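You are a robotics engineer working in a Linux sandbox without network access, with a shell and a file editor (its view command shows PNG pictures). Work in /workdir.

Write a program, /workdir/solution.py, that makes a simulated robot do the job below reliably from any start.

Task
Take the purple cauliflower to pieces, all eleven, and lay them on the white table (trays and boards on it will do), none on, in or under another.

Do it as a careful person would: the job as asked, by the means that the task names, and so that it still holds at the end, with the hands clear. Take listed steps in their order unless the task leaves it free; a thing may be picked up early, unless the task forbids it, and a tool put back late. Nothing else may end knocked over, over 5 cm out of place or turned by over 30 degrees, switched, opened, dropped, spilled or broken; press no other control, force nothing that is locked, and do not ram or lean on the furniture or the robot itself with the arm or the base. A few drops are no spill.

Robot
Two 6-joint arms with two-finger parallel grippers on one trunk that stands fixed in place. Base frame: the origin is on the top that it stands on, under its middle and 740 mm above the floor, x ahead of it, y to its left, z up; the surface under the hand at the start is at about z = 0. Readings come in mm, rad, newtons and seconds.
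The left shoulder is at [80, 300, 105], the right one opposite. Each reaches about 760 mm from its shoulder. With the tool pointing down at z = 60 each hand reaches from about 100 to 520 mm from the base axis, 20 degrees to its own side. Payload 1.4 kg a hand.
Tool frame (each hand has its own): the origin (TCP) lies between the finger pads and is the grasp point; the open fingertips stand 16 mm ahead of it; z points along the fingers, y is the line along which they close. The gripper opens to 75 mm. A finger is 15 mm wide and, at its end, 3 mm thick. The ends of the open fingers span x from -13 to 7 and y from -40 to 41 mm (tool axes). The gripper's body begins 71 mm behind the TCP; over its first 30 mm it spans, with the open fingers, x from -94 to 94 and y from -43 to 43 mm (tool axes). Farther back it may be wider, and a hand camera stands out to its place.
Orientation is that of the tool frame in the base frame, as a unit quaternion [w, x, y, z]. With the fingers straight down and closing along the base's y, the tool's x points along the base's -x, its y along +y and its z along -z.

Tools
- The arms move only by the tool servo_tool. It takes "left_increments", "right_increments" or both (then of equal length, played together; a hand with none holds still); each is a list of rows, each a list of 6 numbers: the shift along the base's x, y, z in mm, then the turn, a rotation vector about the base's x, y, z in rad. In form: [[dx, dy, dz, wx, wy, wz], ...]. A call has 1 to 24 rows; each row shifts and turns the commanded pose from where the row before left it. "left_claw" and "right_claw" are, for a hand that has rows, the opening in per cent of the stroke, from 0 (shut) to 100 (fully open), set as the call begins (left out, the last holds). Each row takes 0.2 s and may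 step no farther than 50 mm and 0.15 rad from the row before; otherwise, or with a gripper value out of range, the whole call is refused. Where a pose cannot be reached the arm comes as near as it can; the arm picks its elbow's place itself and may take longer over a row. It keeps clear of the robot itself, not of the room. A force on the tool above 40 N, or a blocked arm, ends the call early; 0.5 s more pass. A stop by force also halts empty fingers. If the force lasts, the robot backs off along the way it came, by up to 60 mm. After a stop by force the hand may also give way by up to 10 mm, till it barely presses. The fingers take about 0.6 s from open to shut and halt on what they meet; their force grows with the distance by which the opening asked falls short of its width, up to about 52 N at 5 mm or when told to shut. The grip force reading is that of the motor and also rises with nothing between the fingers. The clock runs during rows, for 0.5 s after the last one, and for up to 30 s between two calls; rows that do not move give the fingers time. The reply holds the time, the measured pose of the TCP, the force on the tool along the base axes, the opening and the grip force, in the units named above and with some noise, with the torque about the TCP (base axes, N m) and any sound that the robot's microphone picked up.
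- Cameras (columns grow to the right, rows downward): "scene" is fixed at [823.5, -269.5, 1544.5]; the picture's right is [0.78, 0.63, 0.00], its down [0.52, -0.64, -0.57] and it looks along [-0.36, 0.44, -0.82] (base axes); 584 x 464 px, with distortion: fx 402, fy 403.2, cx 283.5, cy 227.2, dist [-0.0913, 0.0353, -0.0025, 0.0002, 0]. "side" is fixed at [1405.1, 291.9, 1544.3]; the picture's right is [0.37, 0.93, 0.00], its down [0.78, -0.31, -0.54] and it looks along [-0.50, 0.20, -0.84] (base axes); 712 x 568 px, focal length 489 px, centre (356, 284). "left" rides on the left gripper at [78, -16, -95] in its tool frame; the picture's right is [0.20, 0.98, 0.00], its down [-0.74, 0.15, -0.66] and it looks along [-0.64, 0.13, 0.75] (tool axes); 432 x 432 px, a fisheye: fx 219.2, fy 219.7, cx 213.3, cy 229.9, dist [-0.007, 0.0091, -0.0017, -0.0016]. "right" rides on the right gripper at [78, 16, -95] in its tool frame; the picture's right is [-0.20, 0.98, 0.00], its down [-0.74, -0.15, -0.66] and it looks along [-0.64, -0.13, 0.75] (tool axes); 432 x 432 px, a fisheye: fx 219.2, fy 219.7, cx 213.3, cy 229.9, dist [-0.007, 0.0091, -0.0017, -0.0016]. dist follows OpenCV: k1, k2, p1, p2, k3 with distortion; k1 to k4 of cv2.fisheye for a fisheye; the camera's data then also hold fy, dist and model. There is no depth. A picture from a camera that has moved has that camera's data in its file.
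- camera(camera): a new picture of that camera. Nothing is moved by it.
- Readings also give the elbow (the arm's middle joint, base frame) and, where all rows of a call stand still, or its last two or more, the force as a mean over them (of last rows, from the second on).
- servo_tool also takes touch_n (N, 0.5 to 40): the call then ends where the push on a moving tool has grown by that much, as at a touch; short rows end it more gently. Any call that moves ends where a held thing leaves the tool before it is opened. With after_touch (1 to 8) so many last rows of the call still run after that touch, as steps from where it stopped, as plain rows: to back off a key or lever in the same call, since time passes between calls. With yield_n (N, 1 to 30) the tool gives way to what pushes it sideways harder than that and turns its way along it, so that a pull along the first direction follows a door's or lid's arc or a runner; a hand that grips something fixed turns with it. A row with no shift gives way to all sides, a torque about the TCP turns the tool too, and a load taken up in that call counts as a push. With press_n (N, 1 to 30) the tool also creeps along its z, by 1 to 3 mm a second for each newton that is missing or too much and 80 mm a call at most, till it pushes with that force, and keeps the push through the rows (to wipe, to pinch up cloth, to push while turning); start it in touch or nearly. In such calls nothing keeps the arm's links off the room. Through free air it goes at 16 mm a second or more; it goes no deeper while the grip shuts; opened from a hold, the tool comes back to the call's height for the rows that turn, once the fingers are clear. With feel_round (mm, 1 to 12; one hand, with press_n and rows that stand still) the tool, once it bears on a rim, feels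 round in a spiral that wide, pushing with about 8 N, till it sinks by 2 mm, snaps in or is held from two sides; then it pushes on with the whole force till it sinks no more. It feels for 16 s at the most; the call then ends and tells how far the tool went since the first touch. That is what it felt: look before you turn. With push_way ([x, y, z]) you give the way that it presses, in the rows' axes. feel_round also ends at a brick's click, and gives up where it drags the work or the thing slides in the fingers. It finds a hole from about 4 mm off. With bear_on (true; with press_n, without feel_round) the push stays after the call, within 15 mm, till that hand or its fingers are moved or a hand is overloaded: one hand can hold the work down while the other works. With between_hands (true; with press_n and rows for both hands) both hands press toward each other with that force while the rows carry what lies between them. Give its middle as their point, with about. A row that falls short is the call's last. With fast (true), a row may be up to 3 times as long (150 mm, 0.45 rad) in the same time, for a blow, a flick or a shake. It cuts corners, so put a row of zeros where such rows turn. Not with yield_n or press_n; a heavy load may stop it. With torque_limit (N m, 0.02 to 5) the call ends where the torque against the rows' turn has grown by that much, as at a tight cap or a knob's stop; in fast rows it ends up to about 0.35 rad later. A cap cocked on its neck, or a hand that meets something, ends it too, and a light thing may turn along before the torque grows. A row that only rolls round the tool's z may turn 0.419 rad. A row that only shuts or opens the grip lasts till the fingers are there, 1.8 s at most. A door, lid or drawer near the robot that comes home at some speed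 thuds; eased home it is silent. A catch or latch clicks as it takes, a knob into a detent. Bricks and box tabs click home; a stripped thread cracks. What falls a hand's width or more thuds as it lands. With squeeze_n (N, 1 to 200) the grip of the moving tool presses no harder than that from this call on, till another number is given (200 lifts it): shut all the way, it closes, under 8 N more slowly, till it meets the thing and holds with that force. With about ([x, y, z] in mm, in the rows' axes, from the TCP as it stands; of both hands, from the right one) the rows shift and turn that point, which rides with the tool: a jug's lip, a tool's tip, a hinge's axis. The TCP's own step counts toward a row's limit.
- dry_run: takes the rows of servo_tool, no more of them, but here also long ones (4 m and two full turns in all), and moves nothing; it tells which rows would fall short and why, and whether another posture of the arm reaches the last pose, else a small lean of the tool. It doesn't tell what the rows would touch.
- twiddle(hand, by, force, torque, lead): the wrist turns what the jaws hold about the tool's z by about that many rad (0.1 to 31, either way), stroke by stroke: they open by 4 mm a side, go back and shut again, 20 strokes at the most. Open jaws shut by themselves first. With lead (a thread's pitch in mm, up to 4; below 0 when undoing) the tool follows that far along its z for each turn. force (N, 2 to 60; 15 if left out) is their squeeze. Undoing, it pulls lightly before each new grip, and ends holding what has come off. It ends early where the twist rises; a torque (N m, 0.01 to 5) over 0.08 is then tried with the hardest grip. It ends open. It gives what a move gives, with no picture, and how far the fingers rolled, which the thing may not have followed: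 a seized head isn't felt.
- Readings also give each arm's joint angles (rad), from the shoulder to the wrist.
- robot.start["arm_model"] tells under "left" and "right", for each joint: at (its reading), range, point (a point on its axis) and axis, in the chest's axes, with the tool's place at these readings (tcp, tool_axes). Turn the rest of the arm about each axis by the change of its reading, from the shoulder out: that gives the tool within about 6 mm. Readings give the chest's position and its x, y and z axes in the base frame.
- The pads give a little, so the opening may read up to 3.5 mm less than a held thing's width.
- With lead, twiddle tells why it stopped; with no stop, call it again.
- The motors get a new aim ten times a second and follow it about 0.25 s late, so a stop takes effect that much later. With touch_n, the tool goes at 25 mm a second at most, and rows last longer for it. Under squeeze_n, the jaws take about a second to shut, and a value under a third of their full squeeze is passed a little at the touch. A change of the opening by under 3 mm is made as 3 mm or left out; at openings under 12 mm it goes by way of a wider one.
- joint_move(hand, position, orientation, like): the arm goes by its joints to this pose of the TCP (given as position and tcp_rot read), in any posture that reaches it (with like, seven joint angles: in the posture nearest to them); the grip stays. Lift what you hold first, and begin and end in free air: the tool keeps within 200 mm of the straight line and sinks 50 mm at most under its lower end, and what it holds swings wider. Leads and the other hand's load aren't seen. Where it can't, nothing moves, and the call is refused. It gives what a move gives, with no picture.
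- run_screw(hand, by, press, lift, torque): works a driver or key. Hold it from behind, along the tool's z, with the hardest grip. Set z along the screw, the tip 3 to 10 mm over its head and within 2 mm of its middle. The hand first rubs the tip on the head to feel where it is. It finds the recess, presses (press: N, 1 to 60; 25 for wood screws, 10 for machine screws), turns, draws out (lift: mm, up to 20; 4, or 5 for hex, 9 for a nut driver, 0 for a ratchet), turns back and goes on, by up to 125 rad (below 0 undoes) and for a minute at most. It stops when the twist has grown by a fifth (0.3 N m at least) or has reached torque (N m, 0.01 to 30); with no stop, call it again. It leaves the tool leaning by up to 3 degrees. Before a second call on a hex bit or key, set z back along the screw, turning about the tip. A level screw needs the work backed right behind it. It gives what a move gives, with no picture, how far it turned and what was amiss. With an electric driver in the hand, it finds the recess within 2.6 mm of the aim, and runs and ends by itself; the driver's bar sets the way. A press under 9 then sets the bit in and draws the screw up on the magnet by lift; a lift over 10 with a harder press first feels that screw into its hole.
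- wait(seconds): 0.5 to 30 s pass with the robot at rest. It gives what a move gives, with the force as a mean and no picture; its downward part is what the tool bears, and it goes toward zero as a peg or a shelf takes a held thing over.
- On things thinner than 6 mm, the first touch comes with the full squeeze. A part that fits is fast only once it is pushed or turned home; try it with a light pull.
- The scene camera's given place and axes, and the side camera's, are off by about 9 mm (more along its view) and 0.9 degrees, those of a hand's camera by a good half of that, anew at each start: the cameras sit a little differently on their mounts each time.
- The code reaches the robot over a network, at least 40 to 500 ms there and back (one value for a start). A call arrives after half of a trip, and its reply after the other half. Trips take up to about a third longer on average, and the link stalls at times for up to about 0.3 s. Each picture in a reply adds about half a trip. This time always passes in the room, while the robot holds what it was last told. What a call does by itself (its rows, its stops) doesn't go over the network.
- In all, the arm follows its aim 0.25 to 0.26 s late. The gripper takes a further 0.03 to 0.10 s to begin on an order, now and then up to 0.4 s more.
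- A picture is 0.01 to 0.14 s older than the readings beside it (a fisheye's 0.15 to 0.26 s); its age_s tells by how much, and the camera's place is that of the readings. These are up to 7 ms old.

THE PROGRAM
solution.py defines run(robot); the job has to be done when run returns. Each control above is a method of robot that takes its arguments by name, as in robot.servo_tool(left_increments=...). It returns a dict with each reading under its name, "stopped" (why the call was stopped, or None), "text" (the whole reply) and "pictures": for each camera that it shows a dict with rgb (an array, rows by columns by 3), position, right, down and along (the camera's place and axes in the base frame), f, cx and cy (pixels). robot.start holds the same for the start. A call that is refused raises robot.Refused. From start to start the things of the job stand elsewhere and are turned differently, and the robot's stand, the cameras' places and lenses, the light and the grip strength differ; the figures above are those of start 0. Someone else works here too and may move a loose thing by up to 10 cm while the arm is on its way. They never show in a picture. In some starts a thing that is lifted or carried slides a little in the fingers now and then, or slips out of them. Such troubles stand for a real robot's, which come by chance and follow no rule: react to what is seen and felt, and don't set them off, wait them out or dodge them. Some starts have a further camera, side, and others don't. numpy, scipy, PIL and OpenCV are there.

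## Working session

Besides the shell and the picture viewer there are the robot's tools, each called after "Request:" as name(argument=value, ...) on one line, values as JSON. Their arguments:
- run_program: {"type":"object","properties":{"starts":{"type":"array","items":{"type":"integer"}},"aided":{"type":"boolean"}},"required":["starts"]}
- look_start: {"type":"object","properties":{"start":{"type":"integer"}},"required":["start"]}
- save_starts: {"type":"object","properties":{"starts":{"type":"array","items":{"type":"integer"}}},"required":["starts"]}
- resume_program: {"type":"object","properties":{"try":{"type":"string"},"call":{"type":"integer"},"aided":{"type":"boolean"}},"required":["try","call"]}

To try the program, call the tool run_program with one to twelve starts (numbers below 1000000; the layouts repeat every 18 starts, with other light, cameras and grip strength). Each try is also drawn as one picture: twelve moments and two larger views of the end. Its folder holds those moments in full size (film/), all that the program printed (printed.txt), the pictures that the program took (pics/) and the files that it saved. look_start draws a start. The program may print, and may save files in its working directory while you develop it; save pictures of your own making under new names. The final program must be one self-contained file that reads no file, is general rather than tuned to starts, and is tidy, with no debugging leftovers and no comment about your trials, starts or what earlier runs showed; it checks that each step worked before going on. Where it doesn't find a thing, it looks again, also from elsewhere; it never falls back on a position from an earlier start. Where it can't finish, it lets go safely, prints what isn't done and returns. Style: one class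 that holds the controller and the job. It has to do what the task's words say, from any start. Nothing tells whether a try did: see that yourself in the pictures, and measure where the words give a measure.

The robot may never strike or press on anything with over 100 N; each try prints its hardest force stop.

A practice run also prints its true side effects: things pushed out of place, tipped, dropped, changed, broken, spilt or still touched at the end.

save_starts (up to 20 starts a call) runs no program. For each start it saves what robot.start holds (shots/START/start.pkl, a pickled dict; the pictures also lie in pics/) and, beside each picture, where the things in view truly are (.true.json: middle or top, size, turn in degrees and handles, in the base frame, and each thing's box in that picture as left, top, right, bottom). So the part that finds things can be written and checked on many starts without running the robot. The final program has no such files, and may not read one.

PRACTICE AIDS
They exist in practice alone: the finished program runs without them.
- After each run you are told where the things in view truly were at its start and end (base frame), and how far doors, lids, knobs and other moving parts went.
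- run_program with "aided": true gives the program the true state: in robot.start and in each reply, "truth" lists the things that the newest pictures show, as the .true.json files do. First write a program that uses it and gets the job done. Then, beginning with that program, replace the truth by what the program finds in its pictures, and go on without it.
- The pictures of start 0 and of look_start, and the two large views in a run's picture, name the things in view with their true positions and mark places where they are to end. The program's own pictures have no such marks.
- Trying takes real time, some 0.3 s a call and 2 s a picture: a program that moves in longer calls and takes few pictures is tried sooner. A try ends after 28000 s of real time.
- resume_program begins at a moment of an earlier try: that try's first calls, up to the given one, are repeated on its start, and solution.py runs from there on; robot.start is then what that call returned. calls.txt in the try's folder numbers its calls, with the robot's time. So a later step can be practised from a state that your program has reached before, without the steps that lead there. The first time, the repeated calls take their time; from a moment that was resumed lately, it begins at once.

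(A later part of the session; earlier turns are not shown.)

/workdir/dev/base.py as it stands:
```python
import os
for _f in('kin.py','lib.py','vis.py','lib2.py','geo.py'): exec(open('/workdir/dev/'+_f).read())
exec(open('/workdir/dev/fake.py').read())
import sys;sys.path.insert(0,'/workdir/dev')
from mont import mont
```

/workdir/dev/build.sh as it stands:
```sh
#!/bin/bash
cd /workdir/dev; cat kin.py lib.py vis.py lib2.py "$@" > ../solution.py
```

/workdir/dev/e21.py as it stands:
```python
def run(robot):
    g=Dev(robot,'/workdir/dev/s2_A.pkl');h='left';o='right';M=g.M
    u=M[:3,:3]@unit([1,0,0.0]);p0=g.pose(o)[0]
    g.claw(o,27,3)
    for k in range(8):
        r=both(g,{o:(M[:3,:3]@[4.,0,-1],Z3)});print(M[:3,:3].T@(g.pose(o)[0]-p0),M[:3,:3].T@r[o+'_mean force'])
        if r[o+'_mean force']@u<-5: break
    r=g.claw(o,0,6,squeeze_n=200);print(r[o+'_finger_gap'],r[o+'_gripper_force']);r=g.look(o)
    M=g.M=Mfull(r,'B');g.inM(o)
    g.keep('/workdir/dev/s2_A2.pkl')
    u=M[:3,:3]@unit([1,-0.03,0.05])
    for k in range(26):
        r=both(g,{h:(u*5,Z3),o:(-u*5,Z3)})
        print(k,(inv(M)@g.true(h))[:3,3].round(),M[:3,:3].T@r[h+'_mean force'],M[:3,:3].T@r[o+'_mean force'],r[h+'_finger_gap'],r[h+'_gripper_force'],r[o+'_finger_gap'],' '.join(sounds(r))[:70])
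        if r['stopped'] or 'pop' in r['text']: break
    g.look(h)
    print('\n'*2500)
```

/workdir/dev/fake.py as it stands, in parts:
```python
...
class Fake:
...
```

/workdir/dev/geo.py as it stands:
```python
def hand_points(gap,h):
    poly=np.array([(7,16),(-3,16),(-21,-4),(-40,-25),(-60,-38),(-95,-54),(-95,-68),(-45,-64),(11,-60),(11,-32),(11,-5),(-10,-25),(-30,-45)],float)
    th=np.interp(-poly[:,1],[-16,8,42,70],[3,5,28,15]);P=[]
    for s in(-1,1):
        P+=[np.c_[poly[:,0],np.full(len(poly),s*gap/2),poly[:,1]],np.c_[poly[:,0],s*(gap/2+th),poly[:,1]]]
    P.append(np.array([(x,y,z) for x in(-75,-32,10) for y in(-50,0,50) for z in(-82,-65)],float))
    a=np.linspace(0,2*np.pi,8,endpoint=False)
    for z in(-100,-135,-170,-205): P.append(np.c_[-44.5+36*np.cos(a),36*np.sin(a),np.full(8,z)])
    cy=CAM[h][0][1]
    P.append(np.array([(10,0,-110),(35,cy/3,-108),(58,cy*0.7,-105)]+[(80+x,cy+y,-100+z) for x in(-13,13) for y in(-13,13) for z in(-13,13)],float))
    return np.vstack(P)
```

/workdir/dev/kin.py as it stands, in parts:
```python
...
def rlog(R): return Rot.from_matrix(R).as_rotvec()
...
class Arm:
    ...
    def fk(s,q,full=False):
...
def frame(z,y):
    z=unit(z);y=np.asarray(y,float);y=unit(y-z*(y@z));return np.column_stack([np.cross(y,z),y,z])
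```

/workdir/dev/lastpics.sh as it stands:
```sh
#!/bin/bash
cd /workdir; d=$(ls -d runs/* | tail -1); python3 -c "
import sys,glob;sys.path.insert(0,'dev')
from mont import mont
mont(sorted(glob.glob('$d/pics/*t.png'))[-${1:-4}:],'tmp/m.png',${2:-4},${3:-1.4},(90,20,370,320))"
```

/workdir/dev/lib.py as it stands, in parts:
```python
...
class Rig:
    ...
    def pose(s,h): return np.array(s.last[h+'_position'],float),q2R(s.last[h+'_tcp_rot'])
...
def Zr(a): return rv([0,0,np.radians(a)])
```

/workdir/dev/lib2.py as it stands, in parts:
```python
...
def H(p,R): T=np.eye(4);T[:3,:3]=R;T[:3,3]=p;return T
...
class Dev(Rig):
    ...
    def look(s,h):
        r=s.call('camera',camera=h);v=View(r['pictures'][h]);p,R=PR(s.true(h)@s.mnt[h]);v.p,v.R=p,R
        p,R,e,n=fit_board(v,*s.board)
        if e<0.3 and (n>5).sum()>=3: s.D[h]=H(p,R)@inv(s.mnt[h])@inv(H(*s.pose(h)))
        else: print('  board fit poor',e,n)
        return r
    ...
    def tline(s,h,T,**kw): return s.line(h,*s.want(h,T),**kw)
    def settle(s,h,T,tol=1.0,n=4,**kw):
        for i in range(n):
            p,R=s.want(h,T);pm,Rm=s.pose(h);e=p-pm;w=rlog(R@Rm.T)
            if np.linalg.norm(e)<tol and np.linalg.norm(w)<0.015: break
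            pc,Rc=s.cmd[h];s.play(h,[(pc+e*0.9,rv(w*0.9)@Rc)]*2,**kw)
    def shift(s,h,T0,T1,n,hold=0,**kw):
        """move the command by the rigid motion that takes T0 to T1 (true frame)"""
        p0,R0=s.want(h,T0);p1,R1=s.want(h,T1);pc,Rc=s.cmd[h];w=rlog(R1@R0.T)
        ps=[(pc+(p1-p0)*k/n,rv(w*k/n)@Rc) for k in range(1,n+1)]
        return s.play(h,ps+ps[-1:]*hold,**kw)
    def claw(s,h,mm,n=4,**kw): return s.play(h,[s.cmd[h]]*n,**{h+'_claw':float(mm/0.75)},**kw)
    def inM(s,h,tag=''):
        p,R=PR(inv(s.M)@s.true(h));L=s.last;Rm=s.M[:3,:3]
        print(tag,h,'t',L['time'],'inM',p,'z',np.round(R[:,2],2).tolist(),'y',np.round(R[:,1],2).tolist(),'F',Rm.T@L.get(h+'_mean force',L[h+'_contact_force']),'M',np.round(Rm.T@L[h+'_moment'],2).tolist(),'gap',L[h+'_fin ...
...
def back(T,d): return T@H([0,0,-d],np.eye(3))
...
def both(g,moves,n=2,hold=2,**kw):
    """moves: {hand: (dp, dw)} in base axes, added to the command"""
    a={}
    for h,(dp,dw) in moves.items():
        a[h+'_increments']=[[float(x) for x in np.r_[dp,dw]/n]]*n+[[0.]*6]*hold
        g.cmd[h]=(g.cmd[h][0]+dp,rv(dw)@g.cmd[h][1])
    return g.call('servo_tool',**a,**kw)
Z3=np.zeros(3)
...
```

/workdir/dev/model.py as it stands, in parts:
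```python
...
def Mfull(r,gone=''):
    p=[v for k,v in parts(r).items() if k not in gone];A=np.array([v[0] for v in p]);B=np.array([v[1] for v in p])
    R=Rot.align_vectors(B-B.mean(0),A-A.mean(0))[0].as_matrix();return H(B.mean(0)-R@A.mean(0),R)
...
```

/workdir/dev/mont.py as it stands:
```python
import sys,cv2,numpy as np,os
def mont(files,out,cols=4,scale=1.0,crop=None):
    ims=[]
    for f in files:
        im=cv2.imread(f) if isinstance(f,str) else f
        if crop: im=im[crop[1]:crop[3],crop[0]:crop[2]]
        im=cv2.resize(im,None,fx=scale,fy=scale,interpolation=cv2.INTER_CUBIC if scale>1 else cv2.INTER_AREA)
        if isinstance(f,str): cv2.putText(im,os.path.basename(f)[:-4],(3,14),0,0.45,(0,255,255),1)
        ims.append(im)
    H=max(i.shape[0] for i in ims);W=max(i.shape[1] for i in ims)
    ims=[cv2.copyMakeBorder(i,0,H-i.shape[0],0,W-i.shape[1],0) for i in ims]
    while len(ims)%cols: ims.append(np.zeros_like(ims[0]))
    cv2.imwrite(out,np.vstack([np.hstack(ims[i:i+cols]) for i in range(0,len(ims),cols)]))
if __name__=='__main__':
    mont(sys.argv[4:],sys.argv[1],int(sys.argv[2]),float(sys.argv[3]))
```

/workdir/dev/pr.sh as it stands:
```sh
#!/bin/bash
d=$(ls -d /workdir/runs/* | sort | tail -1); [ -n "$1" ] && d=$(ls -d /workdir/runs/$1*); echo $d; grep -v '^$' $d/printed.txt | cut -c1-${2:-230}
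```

View /workdir/tmp/m.png

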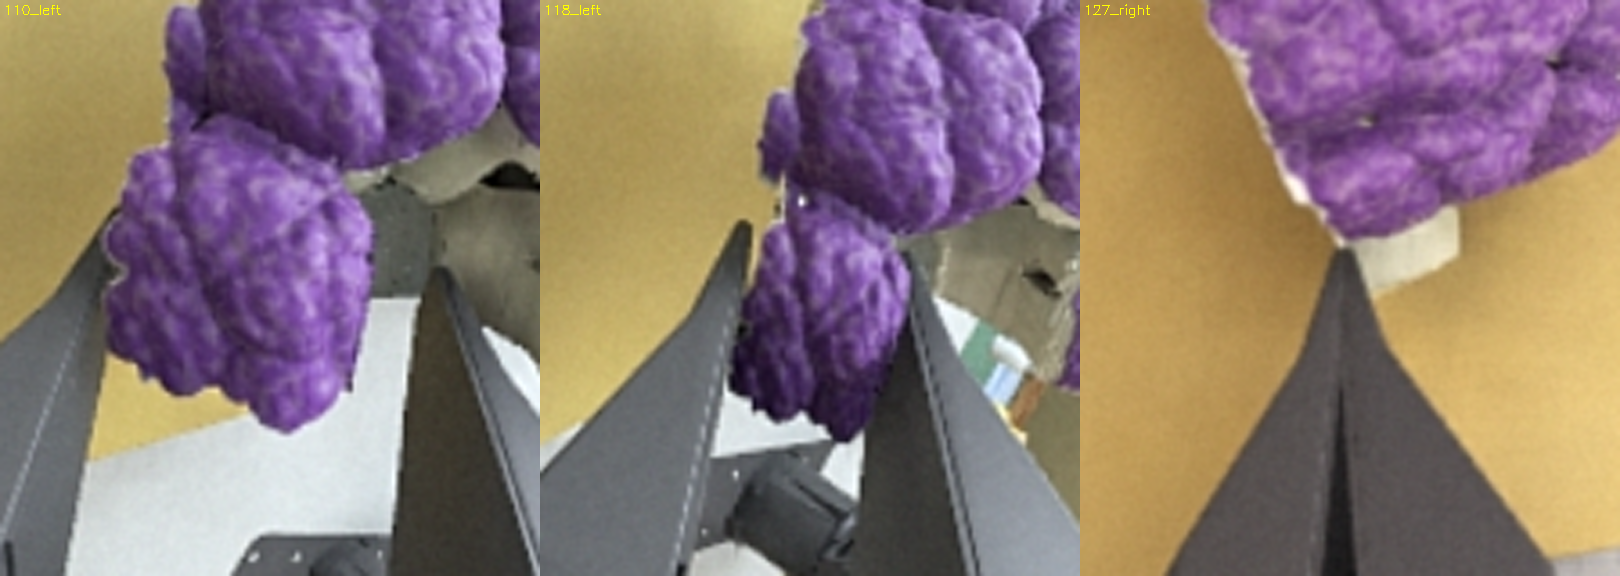

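```bash
cd /workdir; python3 - <<'EOF'
s=open('dev/e21.py').read()
a=s.index("    g.claw(o,27,3)");b=s.index("    r=g.claw(o,0,6")
s=s[:a]+"""    g.claw(o,42,3);both(g,{o:(-g.pose(o)[1][:,2]*25,Z3)},n=3)
    r=g.look(o);M=g.M=Mfull(r,'B');print(np.degrees(rlog(Zr(-122)@M[:3,:3])))
    G=M@H([-49,-13,8],frame([0.77,0,-0.64],[0,-1,0]))
    g.tline(o,back(G,25),hold=2,right_claw=34/0.75);r=g.look(o);g.settle(o,back(G,25));g.shift(o,back(G,25),G,4,hold=2);r=g.look(o);M=g.M=Mfull(r,'B');G=M@H([-47,-13,8],frame([0.77,0,-0.64],[0,-1,0]));g.settle(o,G,n=2);g.inM(o)
"""+s[b:]
s=s.replace("if r['stopped'] or","if r[o+'_finger_gap']<5 or r['stopped'] or")
open('dev/e21.py','w').write(s)
EOF
dev/build.sh model.py e21.py
```

```text
(no output)
```

Request:
resume_program(try="040_start2", call=96, aided=true)

```text
start 2: the program ran to its end; ended at 118 s after 17 calls; force stops 0; side effects: floret p1 is still touched; picture: runs/042_start2/film.png
truly, at the start (base frame, mm): white table top [345.0, -31.0, 0.0], turned 90.0 degrees; purple cauliflower middle [202.0, -36.0, 31.0], turned 114.0 degrees; purple floret middle [177.0, 21.0, 30.0], turned 114.0 degrees; purple floret middle [183.0, 11.0, 55.0], turned 114.0 degrees; purple floret middle [193.0, -13.0, 71.0], turned 114.0 degrees; purple floret middle [213.0, 0.0, 56.0], turned 114.0 degrees; purple floret middle [228.0, 3.0, 32.0], turned 114.0 degrees; purple floret middle [210.0, -35.0, 67.0], turned 114.0 degrees; purple floret middle [234.0, -23.0, 38.0], turned 114.0 degrees; purple floret middle [213.0, -52.0, 55.0], turned 114.0 degrees; purple floret middle [231.0, -44.0, 35.0], turned 114.0 degrees; yellow parts board middle [210.0, -9.0, 6.0], turned -66.0 degrees; crank knob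 middle [305.0, -250.0, -222.0], turned 90.0 degrees; grinding ring middle [310.0, 195.0, -231.0], turned -90.0 degrees; green hopper middle [395.0, -140.0, -220.0], turned -90.0 degrees; bearing wheel middle [220.0, 195.0, -233.0], turned -90.0 degrees
truly, at the end (base frame, mm): white table top [345.0, -31.0, 0.0], turned 90.0 degrees; purple cauliflower middle [238.0, -16.0, 50.0], turned 119.0 degrees; purple floret middle [211.0, 33.0, 78.0], turned 119.0 degrees; purple floret middle [340.0, 188.0, 27.0], turned 179.0 degrees; purple floret middle [239.0, 34.0, 76.0], turned 119.0 degrees; purple floret middle [236.0, -13.0, 97.0], turned 119.0 degrees; purple floret middle [253.0, 7.0, 86.0], turned 119.0 degrees; purple floret middle [263.0, 22.0, 63.0], turned 119.0 degrees; purple floret middle [253.0, -29.0, 81.0], turned 119.0 degrees; purple floret middle [270.0, -3.0, 56.0], turned 119.0 degrees; purple floret middle [254.0, -39.0, 62.0], turned 119.0 degrees; purple floret middle [267.0, -22.0, 44.0], turned 119.0 degrees; yellow parts board middle [210.0, -9.0, 6.0], turned -66.0 degrees; catch drawer middle [235.0, 30.0, -222.0], turned -90.0 degrees; hopper lid middle [305.0, -85.0, -229.0], turned -90.0 degrees; green hopper middle [395.0, -140.0, -220.0], turned -90.0 degrees
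```

```bash
cd /workdir; dev/pr.sh "" 190; dev/lastpics.sh 4 4 1.3
```

```text
/workdir/runs/042_start2
[ -1.7 -23.7  -1.8]
STOP time: 106.5
left_position: [214.4, 43.9, 75.0]
left_tcp_rot: [0.38, 0.886, 0.243, 0.11]
left_contact_force: [0.1, 0.1, -0.4]
left_moment: [0.09, 0.07, 0.04]
left_finger_gap: 25.2
left_gripper_force: 23.6
left_joint angles: [1.274, -0.476, 0.0, 2.691, 0.129, 1.754, -1.408]
left_elbow: [30.1, 397.1, 340.1]
right_position: [279.5, -85.6, 82.2]
right_tcp_rot: [-0.487, 0.376, 0.696, 0.37]
right_contact_force: [-0.5, 0.3, 2.5]
right_moment: [-0.04, 0.06, -0.04]
right_finger_gap: 34.2
right_gripper_force: 0.1
right_joint angles: [0.202, 0.625, 0.0, 1.984, 1.237, 0.337, 0.682]
right_elbow: [231.1, -264.9, 319.1]
right joints allow a turn about the tool's z of: [1.396, -2.793]
the right forearm leant on something, up to 37 N
chest position: [0.1, -0.1, 105.0]
chest axes: [[1.0, 0.0, 0.0001], [0.0, 1.0, -0.0001], [-0.0001, 0.0001, 1.0]]
hardest press of base, trunk or arm so far: 37 N
stops so far: 1
stopped in row 2 (right hand): the arm was blocked (forearm on something outside); the commanded pose is now the measured one
STOP time: 109.1
left_position: [212.0, 47.5, 70.0]
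left_tcp_rot: [0.368, 0.892, 0.241, 0.106]
left_contact_force: [0.2, 0.5, -0.9]
left_moment: [-0.04, -0.03, -0.04]
left_finger_gap: 25.2
left_gripper_force: 23.4
left_joint angles: [1.274, -0.476, 0.0, 2.693, 0.155, 1.745, -1.41]
left_elbow: [30.1, 397.1, 340.1]
right_position: [278.6, -83.7, 72.5]
right_tcp_rot: [-0.497, 0.392, 0.691, 0.349]
right_contact_force: [-3.1, -0.2, 7.3]
right_moment: [-0.01, 0.3, 0.01]
right_finger_gap: 34.2
right_gripper_force: 0.1
right_joint angles: [0.209, 0.649, 0.0, 1.986, 1.213, 0.353, 0.738]
right_elbow: [236.0, -263.0, 315.1]
right joints allow a turn about the tool's z of: [1.222, -2.967]
the right forearm leant on something, up to 48 N
chest position: [0.1, -0.1, 105.0]
chest axes: [[1.0, 0.0, 0.0004], [0.0, 1.0, -0.0003], [-0.0004, 0.0003, 1.0]]
hardest press of base, trunk or arm so far: 48 N
stops so far: 2
stopped in row 2 (right hand): the arm was blocked (forearm on something outside); the commanded pose is now the measured one
STOP time: 111.5
left_position: [212.1, 47.6, 69.9]
left_tcp_rot: [0.368, 0.892, 0.241, 0.106]
left_contact_force: [0.7, -0.1, 0.1]
left_moment: [-0.08, -0.01, -0.01]
left_finger_gap: 25.2
left_gripper_force: 23.5
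left_joint angles: [1.274, -0.476, 0.0, 2.693, 0.157, 1.745, -1.412]
left_elbow: [30.1, 397.1, 340.1]
right_position: [279.2, -79.3, 75.5]
right_tcp_rot: [-0.487, 0.404, 0.685, 0.361]
right_contact_force: [-1.1, -1.9, 3.0]
right_moment: [0.03, 0.13, 0.05]
right_finger_gap: 34.2
right_gripper_force: 0.0
right_joint angles: [0.218, 0.59, 0.0, 2.047, 1.086, 0.321, 0.86]
right_elbow: [223.0, -263.8, 324.0]
right joints allow a turn about the tool's z of: [1.222, -3.142]
the right forearm leant on something, up to 31 N
chest position: [0.1, -0.1, 105.0]
chest axes: [[1.0, 0.0001, 0.0001], [-0.0001, 1.0, -0.0001], [-0.0001, 0.0001, 1.0]]
hardest press of base, trunk or arm so far: 48 N
stops so far: 3
stopped in row 5 (right hand): the arm was blocked (hand on something outside); the commanded pose is now the measured one
STOP time: 113.0
left_position: [212.1, 47.6, 69.8]
left_tcp_rot: [0.368, 0.892, 0.241, 0.106]
left_contact_force: [0.5, -0.5, -0.2]
left_moment: [-0.13, 0.04, 0.0]
left_finger_gap: 25.2
left_gripper_force: 23.4
left_joint angles: [1.274, -0.476, 0.0, 2.693, 0.157, 1.745, -1.412]
left_elbow: [30.1, 397.1, 340.1]
right_position: [285.8, -71.8, 82.1]
right_tcp_rot: [-0.503, 0.422, 0.655, 0.373]
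right_contact_force: [1.0, -0.7, 2.9]
right_moment: [-0.05, 0.1, 0.0]
right_finger_gap: 34.2
right_gripper_force: 0.0
right_joint angles: [0.232, 0.583, 0.0, 2.061, 1.028, 0.253, 0.96]
right_elbow: [221.1, -261.9, 325.0]
right joints allow a turn about the tool's z of: [1.047, -3.316]
the right forearm leant on something, up to 47 N
chest position: [0.1, -0.1, 105.0]
chest axes: [[1.0, 0.0001, 0.0002], [-0.0001, 1.0, -0.0001], [-0.0002, 0.0001, 1.0]]
hardest press of base, trunk or arm so far: 48 N
stops so far: 4
stopped in row 3 (right hand): the arm was blocked (hand on something outside); the commanded pose is now the measured one
STOP time: 114.2
left_position: [212.1, 47.6, 69.8]
left_tcp_rot: [0.368, 0.892, 0.241, 0.106]
left_contact_force: [0.2, -0.3, 0.4]
left_moment: [-0.08, 0.03, 0.02]
left_finger_gap: 25.2
left_gripper_force: 23.7
left_joint angles: [1.272, -0.476, 0.0, 2.693, 0.157, 1.745, -1.412]
left_elbow: [30.1, 397.1, 340.1]
right_position: [284.5, -68.4, 78.3]
right_tcp_rot: [-0.499, 0.414, 0.648, 0.399]
right_contact_force: [-0.4, -1.5, 6.3]
right_moment: [-0.24, 0.11, 0.13]
right_finger_gap: 34.2
right_gripper_force: 0.0
right_joint angles: [0.244, 0.567, 0.0, 2.122, 0.871, 0.202, 1.037]
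right_elbow: [217.0, -261.1, 328.1]
right joints allow a turn about the tool's z of: [1.047, -3.316]
the right forearm leant on something, up to 33 N
chest position: [0.1, -0.1, 105.0]
chest axes: [[1.0, 0.0001, 0.0002], [-0.0001, 1.0, -0.0001], [-0.0002, 0.0001, 1.0]]
hardest press of base, trunk or arm so far: 48 N
stops so far: 5
stopped in row 3 (right hand): the arm was blocked; the commanded pose is now the measured one
 right t 114.2 inM [-52.9 -47.   77.4] z [0.76, -0.13, -0.63] y [-0.13, -0.99, 0.05] F [1.9 1.  6.1] M [0.25, 0.16, 0.02] gap 34.2 gf 0.0
0.0 40.6
 right t 116.2 inM [-51.8 -49.1  79.6] z [0.76, -0.13, -0.64] y [-0.14, -0.99, 0.04] F [-0.6 -0.3  3.6] M [0.06, 0.45, -0.03] gap 0.0 gf 40.6
KEEP /workdir/dev/s2_A2.pkl after call 15
0 [ 76. -18.  14.] [-1.7  0.3  0.6] [2.9 1.3 1.5] 25.2 23.2 0.0 the right forearm leant on something, up to 5 N hardest press of base,
```

```bash
cd /workdir; cat > dev/t2.py <<'EOF'
exec(open('/workdir/dev/base.py').read());exec(open('/workdir/dev/model.py').read())
f=Fake(2);g=Dev(f);a=g.arm['right']
print(f.start['arm_model']['right'])
for q in([0.202, 0.625, 1.984, 1.237, 0.337, 0.682],[0.209, 0.649, 1.986, 1.213, 0.353, 0.738],[0.218, 0.59, 2.047, 1.086, 0.321, 0.86],[0.232, 0.583, 2.061, 1.028, 0.253, 0.96],[0.244, 0.567, 2.122, 0.871, 0.202, 1.037]):
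    p,R,P,A=a.fk(np.array(q),True);print(P[2:].round().tolist(),p,'handmin',(hand_points(34,'right')@R.T+p)[:,2].min(),A[3].round(2),A[4].round(2))
EOF
python3 dev/t2.py; cat dev/e14.py | head -60
```

```text
{'at': [0.00873, 0.43284, 0.0, 1.28456, 1.42367, 1.55823, 0.01152], 'range': [[-2.58309, 3.01942], [-1.53589, 2.05949], [0.0, 0.0], [0.03491, 3.05433], [-1.53589, 1.53589], [0.03491, 3.10669], [-2.05949, 2.05949]], 'point': [[60.0, -300.0, -40.9], [80.0, -299.8, 0.0], [80.0, -299.8, 0.0], [190.7, -298.8, 239.7], [441.9, -296.7, 263.3], [481.4, -296.3, 189.3], [441.9, -296.2, 154.0]], 'axis': [[0.0, 0.0, 1.0], [-0.0087, 1.0, 0.0], [0.0, 0.0, 0.0], [-0.0087, 1.0, 0.0], [-0.0087, 1.0, 0.0], [-1.0, -0.0087, -0.0005], [0.0004, 0.0125, -0.9999]], 'slides': [False, False, False, False, False, False, False], 'tcp': [398.0, -294.5, 23.0], 'tool_axes': [[-1.0, 0.0028, -0.0004], [0.0028, 0.9999, 0.0125], [0.0004, 0.0125, -0.9999]]}
[[231.0, -265.0, 319.0], [403.0, -230.0, 139.0], [386.0, -233.0, 57.0], [342.0, -208.0, 73.0]] [279.3 -85.5  82.3] handmin -0.8778680813446442 [-0.2  1.   0. ] [-0.8 -0.1  0.7]
[[236.0, -263.0, 315.0], [403.0, -227.0, 130.0], [386.0, -231.0, 48.0], [342.0, -206.0, 65.0]] [278.6 -83.7  72.4] handmin -8.213783265010292 [-0.2  1.  -0. ] [-0.7 -0.2  0.7]
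[[223.0, -264.0, 324.0], [390.0, -227.0, 139.0], [382.0, -229.0, 55.0], [337.0, -204.0, 68.0]] [279.1 -79.1  75.4] handmin -5.476858008317961 [-0.2  1.  -0. ] [-0.8 -0.2  0.6]
[[221.0, -262.0, 325.0], [386.0, -223.0, 139.0], [383.0, -224.0, 55.0], [337.0, -199.0, 67.0]] [286.  -71.9  81.8] handmin -1.5984378421510712 [-0.2  1.  -0. ] [-0.8 -0.2  0.5]
[[217.0, -261.0, 328.0], [373.0, -222.0, 134.0], [379.0, -221.0, 50.0], [333.0, -196.0, 60.0]] [284.5 -68.4  78.4] handmin -8.660664477553368 [-0.2  1.  -0. ] [-0.9 -0.2  0.4]
def clear(g,h,q,HP):
    p,R,P,A=g.arm[h].fk(q,True);W=HP@R.T+p
    m=(inv(g.M)@np.c_[W,np.ones(len(W))].T).T[:,:3]
    d=np.linalg.norm(m-np.c_[np.clip(m[:,0],-10,20),np.zeros(len(m))-15,np.zeros(len(m))+10],axis=1)-72
    b=g.arm[h].pt[0]
    return min(W[:,2].min()-20,d.min(),(np.hypot(W[:,0]-10,W[:,1])-65).min(),(np.linalg.norm(W-np.c_[np.tile(b[:2],(len(W),1)),np.clip(W[:,2],0,300)],axis=1)-95).min(),P[3:,2].min()-60,380-np.abs(W[:,1]).max()+60)
def run(robot):
    g=Dev(robot);M=g.M;c=(M@[15,-25,25,1])[:3];out=[];rng=np.random.default_rng(1)
    for h in('left','right'):
        a=g.arm[h];HP=hand_points(75,h);cand=[]
        N=150
        for i in range(N):
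            z=0.15+0.85*(i+0.5)/N;az=i*2.39996;u=np.array([np.cos(az)*np.sqrt(1-z*z),np.sin(az)*np.sqrt(1-z*z),z])
            if (M[:3,:3].T@u)[1]>0.5 and i%3: continue
            best=None
            for d in(135,165):
              for roll in range(-180,180,20):
                for off in (32,42):
                    eye=c+u*d;up=rv(u*np.radians(roll))@unit(np.array([0,0,1.])-u*u[2])
                    p,R=campose(h,eye,c-up*d*np.tan(np.radians(off)),up)
                    if (HP@R.T+p)[:,2].min()<38: continue
                    q,e=a.ik(p,R,a.at,it=25)
                    if e>1 or clear(g,h,q,HP)<14: continue
                    cost=np.abs(q-a.at).sum()+off*0.03
                    if best is None or cost<best[0]: best=(cost,q,u)
              if best: break
            if best: cand.append(best)
        print(h,len(cand))
        sel=[]
        for cnd in sorted(cand,key=lambda x:x[2][2]):
            if all(np.linalg.norm(cnd[2]-s[2])>0.24 for s in sel): sel.append(cnd)
        q=g.q(h);n=0
        while sel:
            sel.sort(key=lambda s:np.abs(s[1]-q).sum());s=sel.pop(0)
            def ok(q0,q1): return all(clear(g,h,q0+(q1-q0)*t,HP)>9 for t in np.linspace(0,1,12))
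            path=None
            if ok(q,s[1]): path=[s[1]]
            else:
                for k in range(60):
                    v=(q+s[1])/2+rng.normal(0,0.25,6)+[0,-0.1,-0.2,0,0,0];v=np.clip(v,a.rng[:,0]+0.05,a.rng[:,1]-0.05)
                    if ok(q,v) and ok(v,s[1]): path=[v,s[1]];break
            if not path: continue
            ps=[];q0=q
            for v in path:
                m=int(np.abs(v-q0).max()/0.06)+1;ps+=[a.fk(q0+(v-q0)*k/m) for k in range(1,m+1)];q0=v
            sub=ps[::max(1,len(ps)//20)]+ps[-1:]
            if 'short' in robot.dry_run(**{h+'_increments':g.rows(h,sub[-24:])})['text']: continue
            g.play(h,ps+ps[-1:]*3);q=s[1]
            r=g.look(h);out.append((h,r['pictures'][h],g.true(h)@g.mnt[h],H(*g.pose(h))));n+=1
        print(h,'views',n)
        for k in range(200):
            v=(q+a.at)/2+rng.normal(0,0.25 if k else 0,6);v=np.clip(v,a.rng[:,0]+0.05,a.rng[:,1]-0.05)
            if ok(q,v) and ok(v,a.at): break
        ps=[];q0=q
        for v in (v,a.at):
            m=int(np.abs(v-q0).max()/0.06)+1;ps+=[a.fk(q0+(v-q0)*k/m) for k in range(1,m+1)];q0=v
        g.play(h,ps)
    pickle.dump((out,g.board,robot.start['truth']),open('views.pkl','wb'))
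    print('\n'*2500)
```

View /workdir/runs/042_start2/film.png

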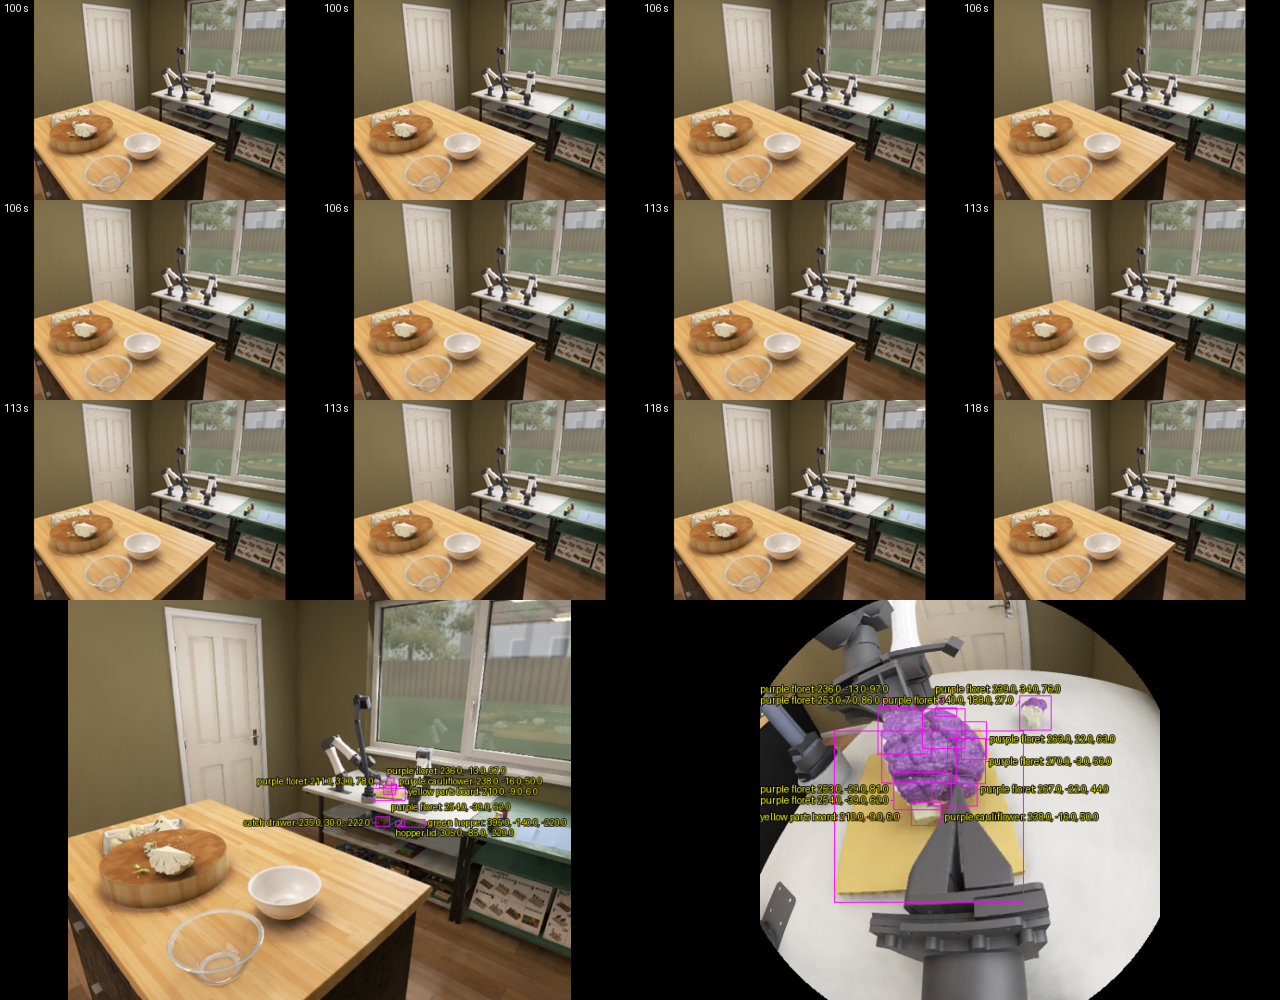

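```bash
cd /workdir; ls dev; cat dev/kin.py; cat dev/lib.py; cat dev/geo.py; cat dev/model.py
```

```text
an1.py
an2.py
an3.py
an4.py
an5.py
an6.py
base.py
build.sh
cells.pkl
dome.pkl
e1.py
e10.py
e11.py
e12.py
e13.py
e14.py
e15.py
e16.py
e17.py
e18.py
e19.py
e2.py
e20.py
e21.py
e3.py
e4.py
e5.py
e6.py
e7.py
e8.py
e9.py
fake.py
geo.py
kin.py
lastpics.sh
lib.py
lib2.py
model.py
mont.py
pr.sh
s12_J.pkl
s2_A.pkl
s2_A2.pkl
s2_B.pkl
s2_hold.pkl
s2_noB.pkl
s2_over.pkl
s2_over2.pkl
s2_pop.pkl
s2_pry.pkl
s_B.pkl
s_B2.pkl
s_B8.pkl
s_D.pkl
s_hold.pkl
s_hold7.pkl
st1.py
st2.py
st3.py
st4.py
stereo.pkl
t1.py
t2.py
views4.pkl
views_all.pkl
vis.py
import numpy as np
from scipy.spatial.transform import Rotation as Rot
def rv(v): return Rot.from_rotvec(v).as_matrix()
def q2R(q): return Rot.from_quat([q[1],q[2],q[3],q[0]]).as_matrix()
def R2q(R):
    q=Rot.from_matrix(R).as_quat(); return [float(q[3]),float(q[0]),float(q[1]),float(q[2])]
def rlog(R): return Rot.from_matrix(R).as_rotvec()
def unit(v):
    v=np.asarray(v,float); return v/np.linalg.norm(v)
def skew(a): return np.array([[0,-a[2],a[1]],[a[2],0,-a[0]],[-a[1],a[0],0]])
J=[0,1,3,4,5,6]
class Arm:
    def __init__(s,m,chest):
        s.at=np.array(m['at'])[J]; s.rng=np.array(m['range'])[J]
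        s.pt=np.array(m['point'])[J]+chest; s.ax=np.array([unit(m['axis'][j]) for j in J])
        s.tcp=np.array(m['tcp'])+chest; s.R0=np.array(m['tool_axes']).T
        u,_,v=np.linalg.svd(s.R0); s.R0=u@v
        s.K=[skew(a) for a in s.ax]; s.K2=[k@k for k in s.K]
    def fk(s,q,full=False):
        R=np.eye(3);t=np.zeros(3);P=[];A=[]
        for i in range(6):
            P.append(R@s.pt[i]+t);A.append(R@s.ax[i])
            d=q[i]-s.at[i]
            r=np.eye(3)+np.sin(d)*s.K[i]+(1-np.cos(d))*s.K2[i]
            t=t+R@(s.pt[i]-r@s.pt[i]);R=R@r
        p=R@s.tcp+t;Rt=R@s.R0
        return (p,Rt,np.array(P),np.array(A)) if full else (p,Rt)
    def ik(s,p,R,q0,it=60):
        q=np.array(q0,float)
        for _ in range(it):
            pp,RR,P,A=s.fk(q,True)
            e=np.r_[p-pp,200*rlog(R@RR.T)]
            if np.linalg.norm(e)<0.05: break
            Jm=np.vstack([np.cross(A,pp-P).T,200*A.T])
            dq=np.linalg.solve(Jm.T@Jm+25*np.eye(6),Jm.T@e)
            dq*=min(1,0.4/np.abs(dq).max())
            q=np.clip(q+dq,s.rng[:,0],s.rng[:,1])
        return q,np.linalg.norm(e)
def frame(z,y):
    z=unit(z);y=np.asarray(y,float);y=unit(y-z*(y@z));return np.column_stack([np.cross(y,z),y,z])
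import pickle, time, os, sys
class Rig:
    def __init__(s,robot):
        s.r=robot; s.last=robot.start; s.log=[]
        st=robot.start
        s.arm={h:Arm(MODEL[h] if 'arm_model' not in st else st['arm_model'][h],np.array([0,0,105.])) for h in('left','right')}
        s.cmd={h:s.pose(h) for h in s.arm}
    def pose(s,h): return np.array(s.last[h+'_position'],float),q2R(s.last[h+'_tcp_rot'])
    def q(s,h): return np.array(s.last[h+'_joint angles'])[J]
    def call(s,name,**kw):
        r=getattr(s.r,name)(**kw)
        if 'left_position' in r or 'right_position' in r:
            for h in('left','right'): r.setdefault(h+'_mean force',r[h+'_contact_force'])
            s.last={**s.last,**r}
        s.log.append((name,kw,{k:v for k,v in r.items()},{h:s.cmd[h] for h in s.cmd}))
        return r
    def rows(s,h,poses):
        out=[];p0,R0=s.cmd[h]
        for p,R in poses:
            out.append([float(x) for x in np.r_[p-p0,rlog(R@R0.T)]]);p0,R0=p,R
        return out
    def play(s,h,poses,**kw):
        out=[];p0,R0=s.cmd[h]
        for p,R in poses:
            w=rlog(R@R0.T);n=int(max(1,np.ceil(np.linalg.norm(p-p0)/48),np.ceil(np.linalg.norm(w)/0.145)))
            out+=[(p0+(p-p0)*k/n,rv(w*k/n)@R0) for k in range(1,n+1)];p0,R0=p,R
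        poses=out
        for i in range(0,len(poses),24):
            ch=poses[i:i+24]
            rows=s.rows(h,ch); s.cmd[h]=ch[-1]
            r=s.call('servo_tool',**{h+'_increments':rows},**kw)
            if r['stopped']:
                print('STOP',r['text']); s.cmd[h]=s.pose(h); return r
        return r
    def line(s,h,p,R=None,step=30,turn=0.12,hold=0,**kw):
        p0,R0=s.cmd[h];R=R0 if R is None else R;p=np.array(p,float)
        w=rlog(R@R0.T);n=int(max(1,np.ceil(np.linalg.norm(p-p0)/step),np.ceil(np.linalg.norm(w)/turn)))
        return s.play(h,[(p0+(p-p0)*k/n,rv(w*k/n)@R0) for k in range(1,n+1)]+[(p,R)]*hold,**kw)
    def jgo(s,h,p,R,hold=2,**kw):
        a=s.arm[h];q0,_=a.ik(*s.cmd[h],s.q(h));q1,e=a.ik(np.array(p,float),R,q0)
        if e>1: q1,e=a.ik(np.array(p,float),R,a.at)
        if e>1: raise RuntimeError('unreachable %s %s %s'%(h,p,e))
        n=1
        while True:
            ps=[a.fk(q0+(q1-q0)*k/n) for k in range(n+1)]
            if all(np.linalg.norm(b[0]-c[0])<40 and np.linalg.norm(rlog(b[1]@c[1].T))<0.13 for b,c in zip(ps,ps[1:])):break
            n+=1
        return s.play(h,ps[1:]+[ps[-1]]*hold,**kw)
    def show(s,h,tag=''):
        p,R=s.pose(h);pc,Rc=s.cmd[h];L=s.last
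        print(tag,h,'t',L['time'],'p',np.round(p,1),'err',np.round(p-pc,1),'rot err',np.round(np.degrees(rlog(R@Rc.T)),1),'F',L[h+'_contact_force'],'M',L[h+'_moment'],'gap',L[h+'_finger_gap'],'gf',L[h+'_gripper_force'])
    def save(s,name='log.pkl'): pickle.dump(s.log,open(name,'wb'))
CAM={'left':(np.array([78,-16,-95.]),np.array([[0.2,0.98,0],[-0.74,0.15,-0.66],[-0.64,0.13,0.75]]).T),
     'right':(np.array([78,16,-95.]),np.array([[-0.2,0.98,0],[-0.74,-0.15,-0.66],[-0.64,-0.13,0.75]]).T)}
DOWN=np.diag([-1,1,-1.])
def truth_of(r,name): return [t for t in r['truth'] if t['name']==name] if isinstance(r['truth'],list) else [t for t in r['truth']['things'] if t['name']==name]
def campose(h,eye,at,up):
    """tool pose that puts the camera at eye looking at 'at' with picture-up near 'up'"""
    z=unit(np.array(at,float)-eye);d=-np.array(up,float);d=unit(d-z*(d@z));x=np.cross(d,z)
    Rc=np.column_stack([x,d,z]);t,C=CAM[h];u,_,v=np.linalg.svd(C);C=u@v
    R=Rc@C.T
    return np.array(eye,float)-R@t,R
def Zr(a): return rv([0,0,np.radians(a)])
def hand_points(gap,h):
    poly=np.array([(7,16),(-3,16),(-21,-4),(-40,-25),(-60,-38),(-95,-54),(-95,-68),(-45,-64),(11,-60),(11,-32),(11,-5),(-10,-25),(-30,-45)],float)
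    th=np.interp(-poly[:,1],[-16,8,42,70],[3,5,28,15]);P=[]
    for s in(-1,1):
        P+=[np.c_[poly[:,0],np.full(len(poly),s*gap/2),poly[:,1]],np.c_[poly[:,0],s*(gap/2+th),poly[:,1]]]
    P.append(np.array([(x,y,z) for x in(-75,-32,10) for y in(-50,0,50) for z in(-82,-65)],float))
    a=np.linspace(0,2*np.pi,8,endpoint=False)
    for z in(-100,-135,-170,-205): P.append(np.c_[-44.5+36*np.cos(a),36*np.sin(a),np.full(8,z)])
    cy=CAM[h][0][1]
    P.append(np.array([(10,0,-110),(35,cy/3,-108),(58,cy*0.7,-105)]+[(80+x,cy+y,-100+z) for x in(-13,13) for y in(-13,13) for z in(-13,13)],float))
    return np.vstack(P)
C0=np.array([10,0,0.])
def sph(th,ph,r=1.,c=0):
    th,ph=np.radians([th,ph]);return c*C0+r*np.array([np.cos(th),-np.sin(th)*np.cos(ph),np.sin(th)*np.sin(ph)])
JN=dict(ABC=(37.5,45),BCE=(55.5,44.1),BDE=(65.2,60.6),CEF=(64.9,28.8),DEG=(85.9,59.1),EFH=(84.5,32.5),EGH=(95.1,46.5),GHIJ=(111.6,45.8),AB=(31,90),BD=(61.3,90),DG=(95.2,90),GI=(112.2,90),AC=(30.7,0),CF=(63.4,0),FH=(95.2,0),HJ=(114.5,0),IJ=(140,46.6))
WALLS=dict(AB=('AB','ABC'),AC=('AC','ABC'),BC=('ABC','BCE'),BE=('BCE','BDE'),CE=('BCE','CEF'),BD=('BD','BDE'),CF=('CF','CEF'),DE=('BDE','DEG'),EF=('CEF','EFH'),DG=('DG','DEG'),FH=('FH','EFH'),EG=('DEG','EGH'),EH=('EFH','EGH'),GH=('EGH','GHIJ'),GI=('GI','GHIJ'),HJ=('HJ','GHIJ'),IJ=('GHIJ','IJ'))
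AX={k:unit(v) for k,v in dict(A=[0.94,-0.25,0.25],B=[0.67,-0.28,0.68],C=[0.67,-0.69,0.27],D=[0.22,-0.25,0.94],E=[0.26,-0.68,0.69],F=[0.22,-0.94,0.25],G=[-0.21,-0.38,0.9],H=[-0.21,-0.9,0.39],I=[-0.57,-0.32,0.76],J=[-0.58,-0.74,0.33]).items()}
def wall(w,t=0.5):
    k=w if w in WALLS else w[::-1];a,b=[sph(*JN[j]) for j in WALLS[k]];n=unit(np.cross(a,b));n*=np.sign(n@AX[w[1]])
    return unit(a*(1-t)+b*t),n
CEN={(46,38,35):('A',(62,-19,17.5)),(48,42,50):('B',(51,-21,43)),(48,50,42):('C',(50,-44,21)),(45,40,56):('D',(25,-20,59)),(47,52,52):('E',(28.5,-44,44)),(42,56,40):('F',(25,-59,20)),(33,53,57):('G',(-2,-26.5,55.5)),(33,54,52):('H',(-1.5,-54,26)),(31,44,49):('I',(-19.5,-22,42.5)),(31,50,45):('J',(-19,-42,22.5)),(92,39,39):('K',(0,-19.5,19.5))}
def parts(r):
    o={}
    for t in r['truth']:
        if 'purple' in t['name']:
            k=min(CEN,key=lambda k:np.abs(np.array(k)-t['size']).sum());o[CEN[k][0]]=(np.array(CEN[k][1]),np.array(t['centre']),t)
    return o
def Mfull(r,gone=''):
    p=[v for k,v in parts(r).items() if k not in gone];A=np.array([v[0] for v in p]);B=np.array([v[1] for v in p])
    R=Rot.align_vectors(B-B.mean(0),A-A.mean(0))[0].as_matrix();return H(B.mean(0)-R@A.mean(0),R)
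def Ry(a): return rv([0,np.radians(a),0])
```

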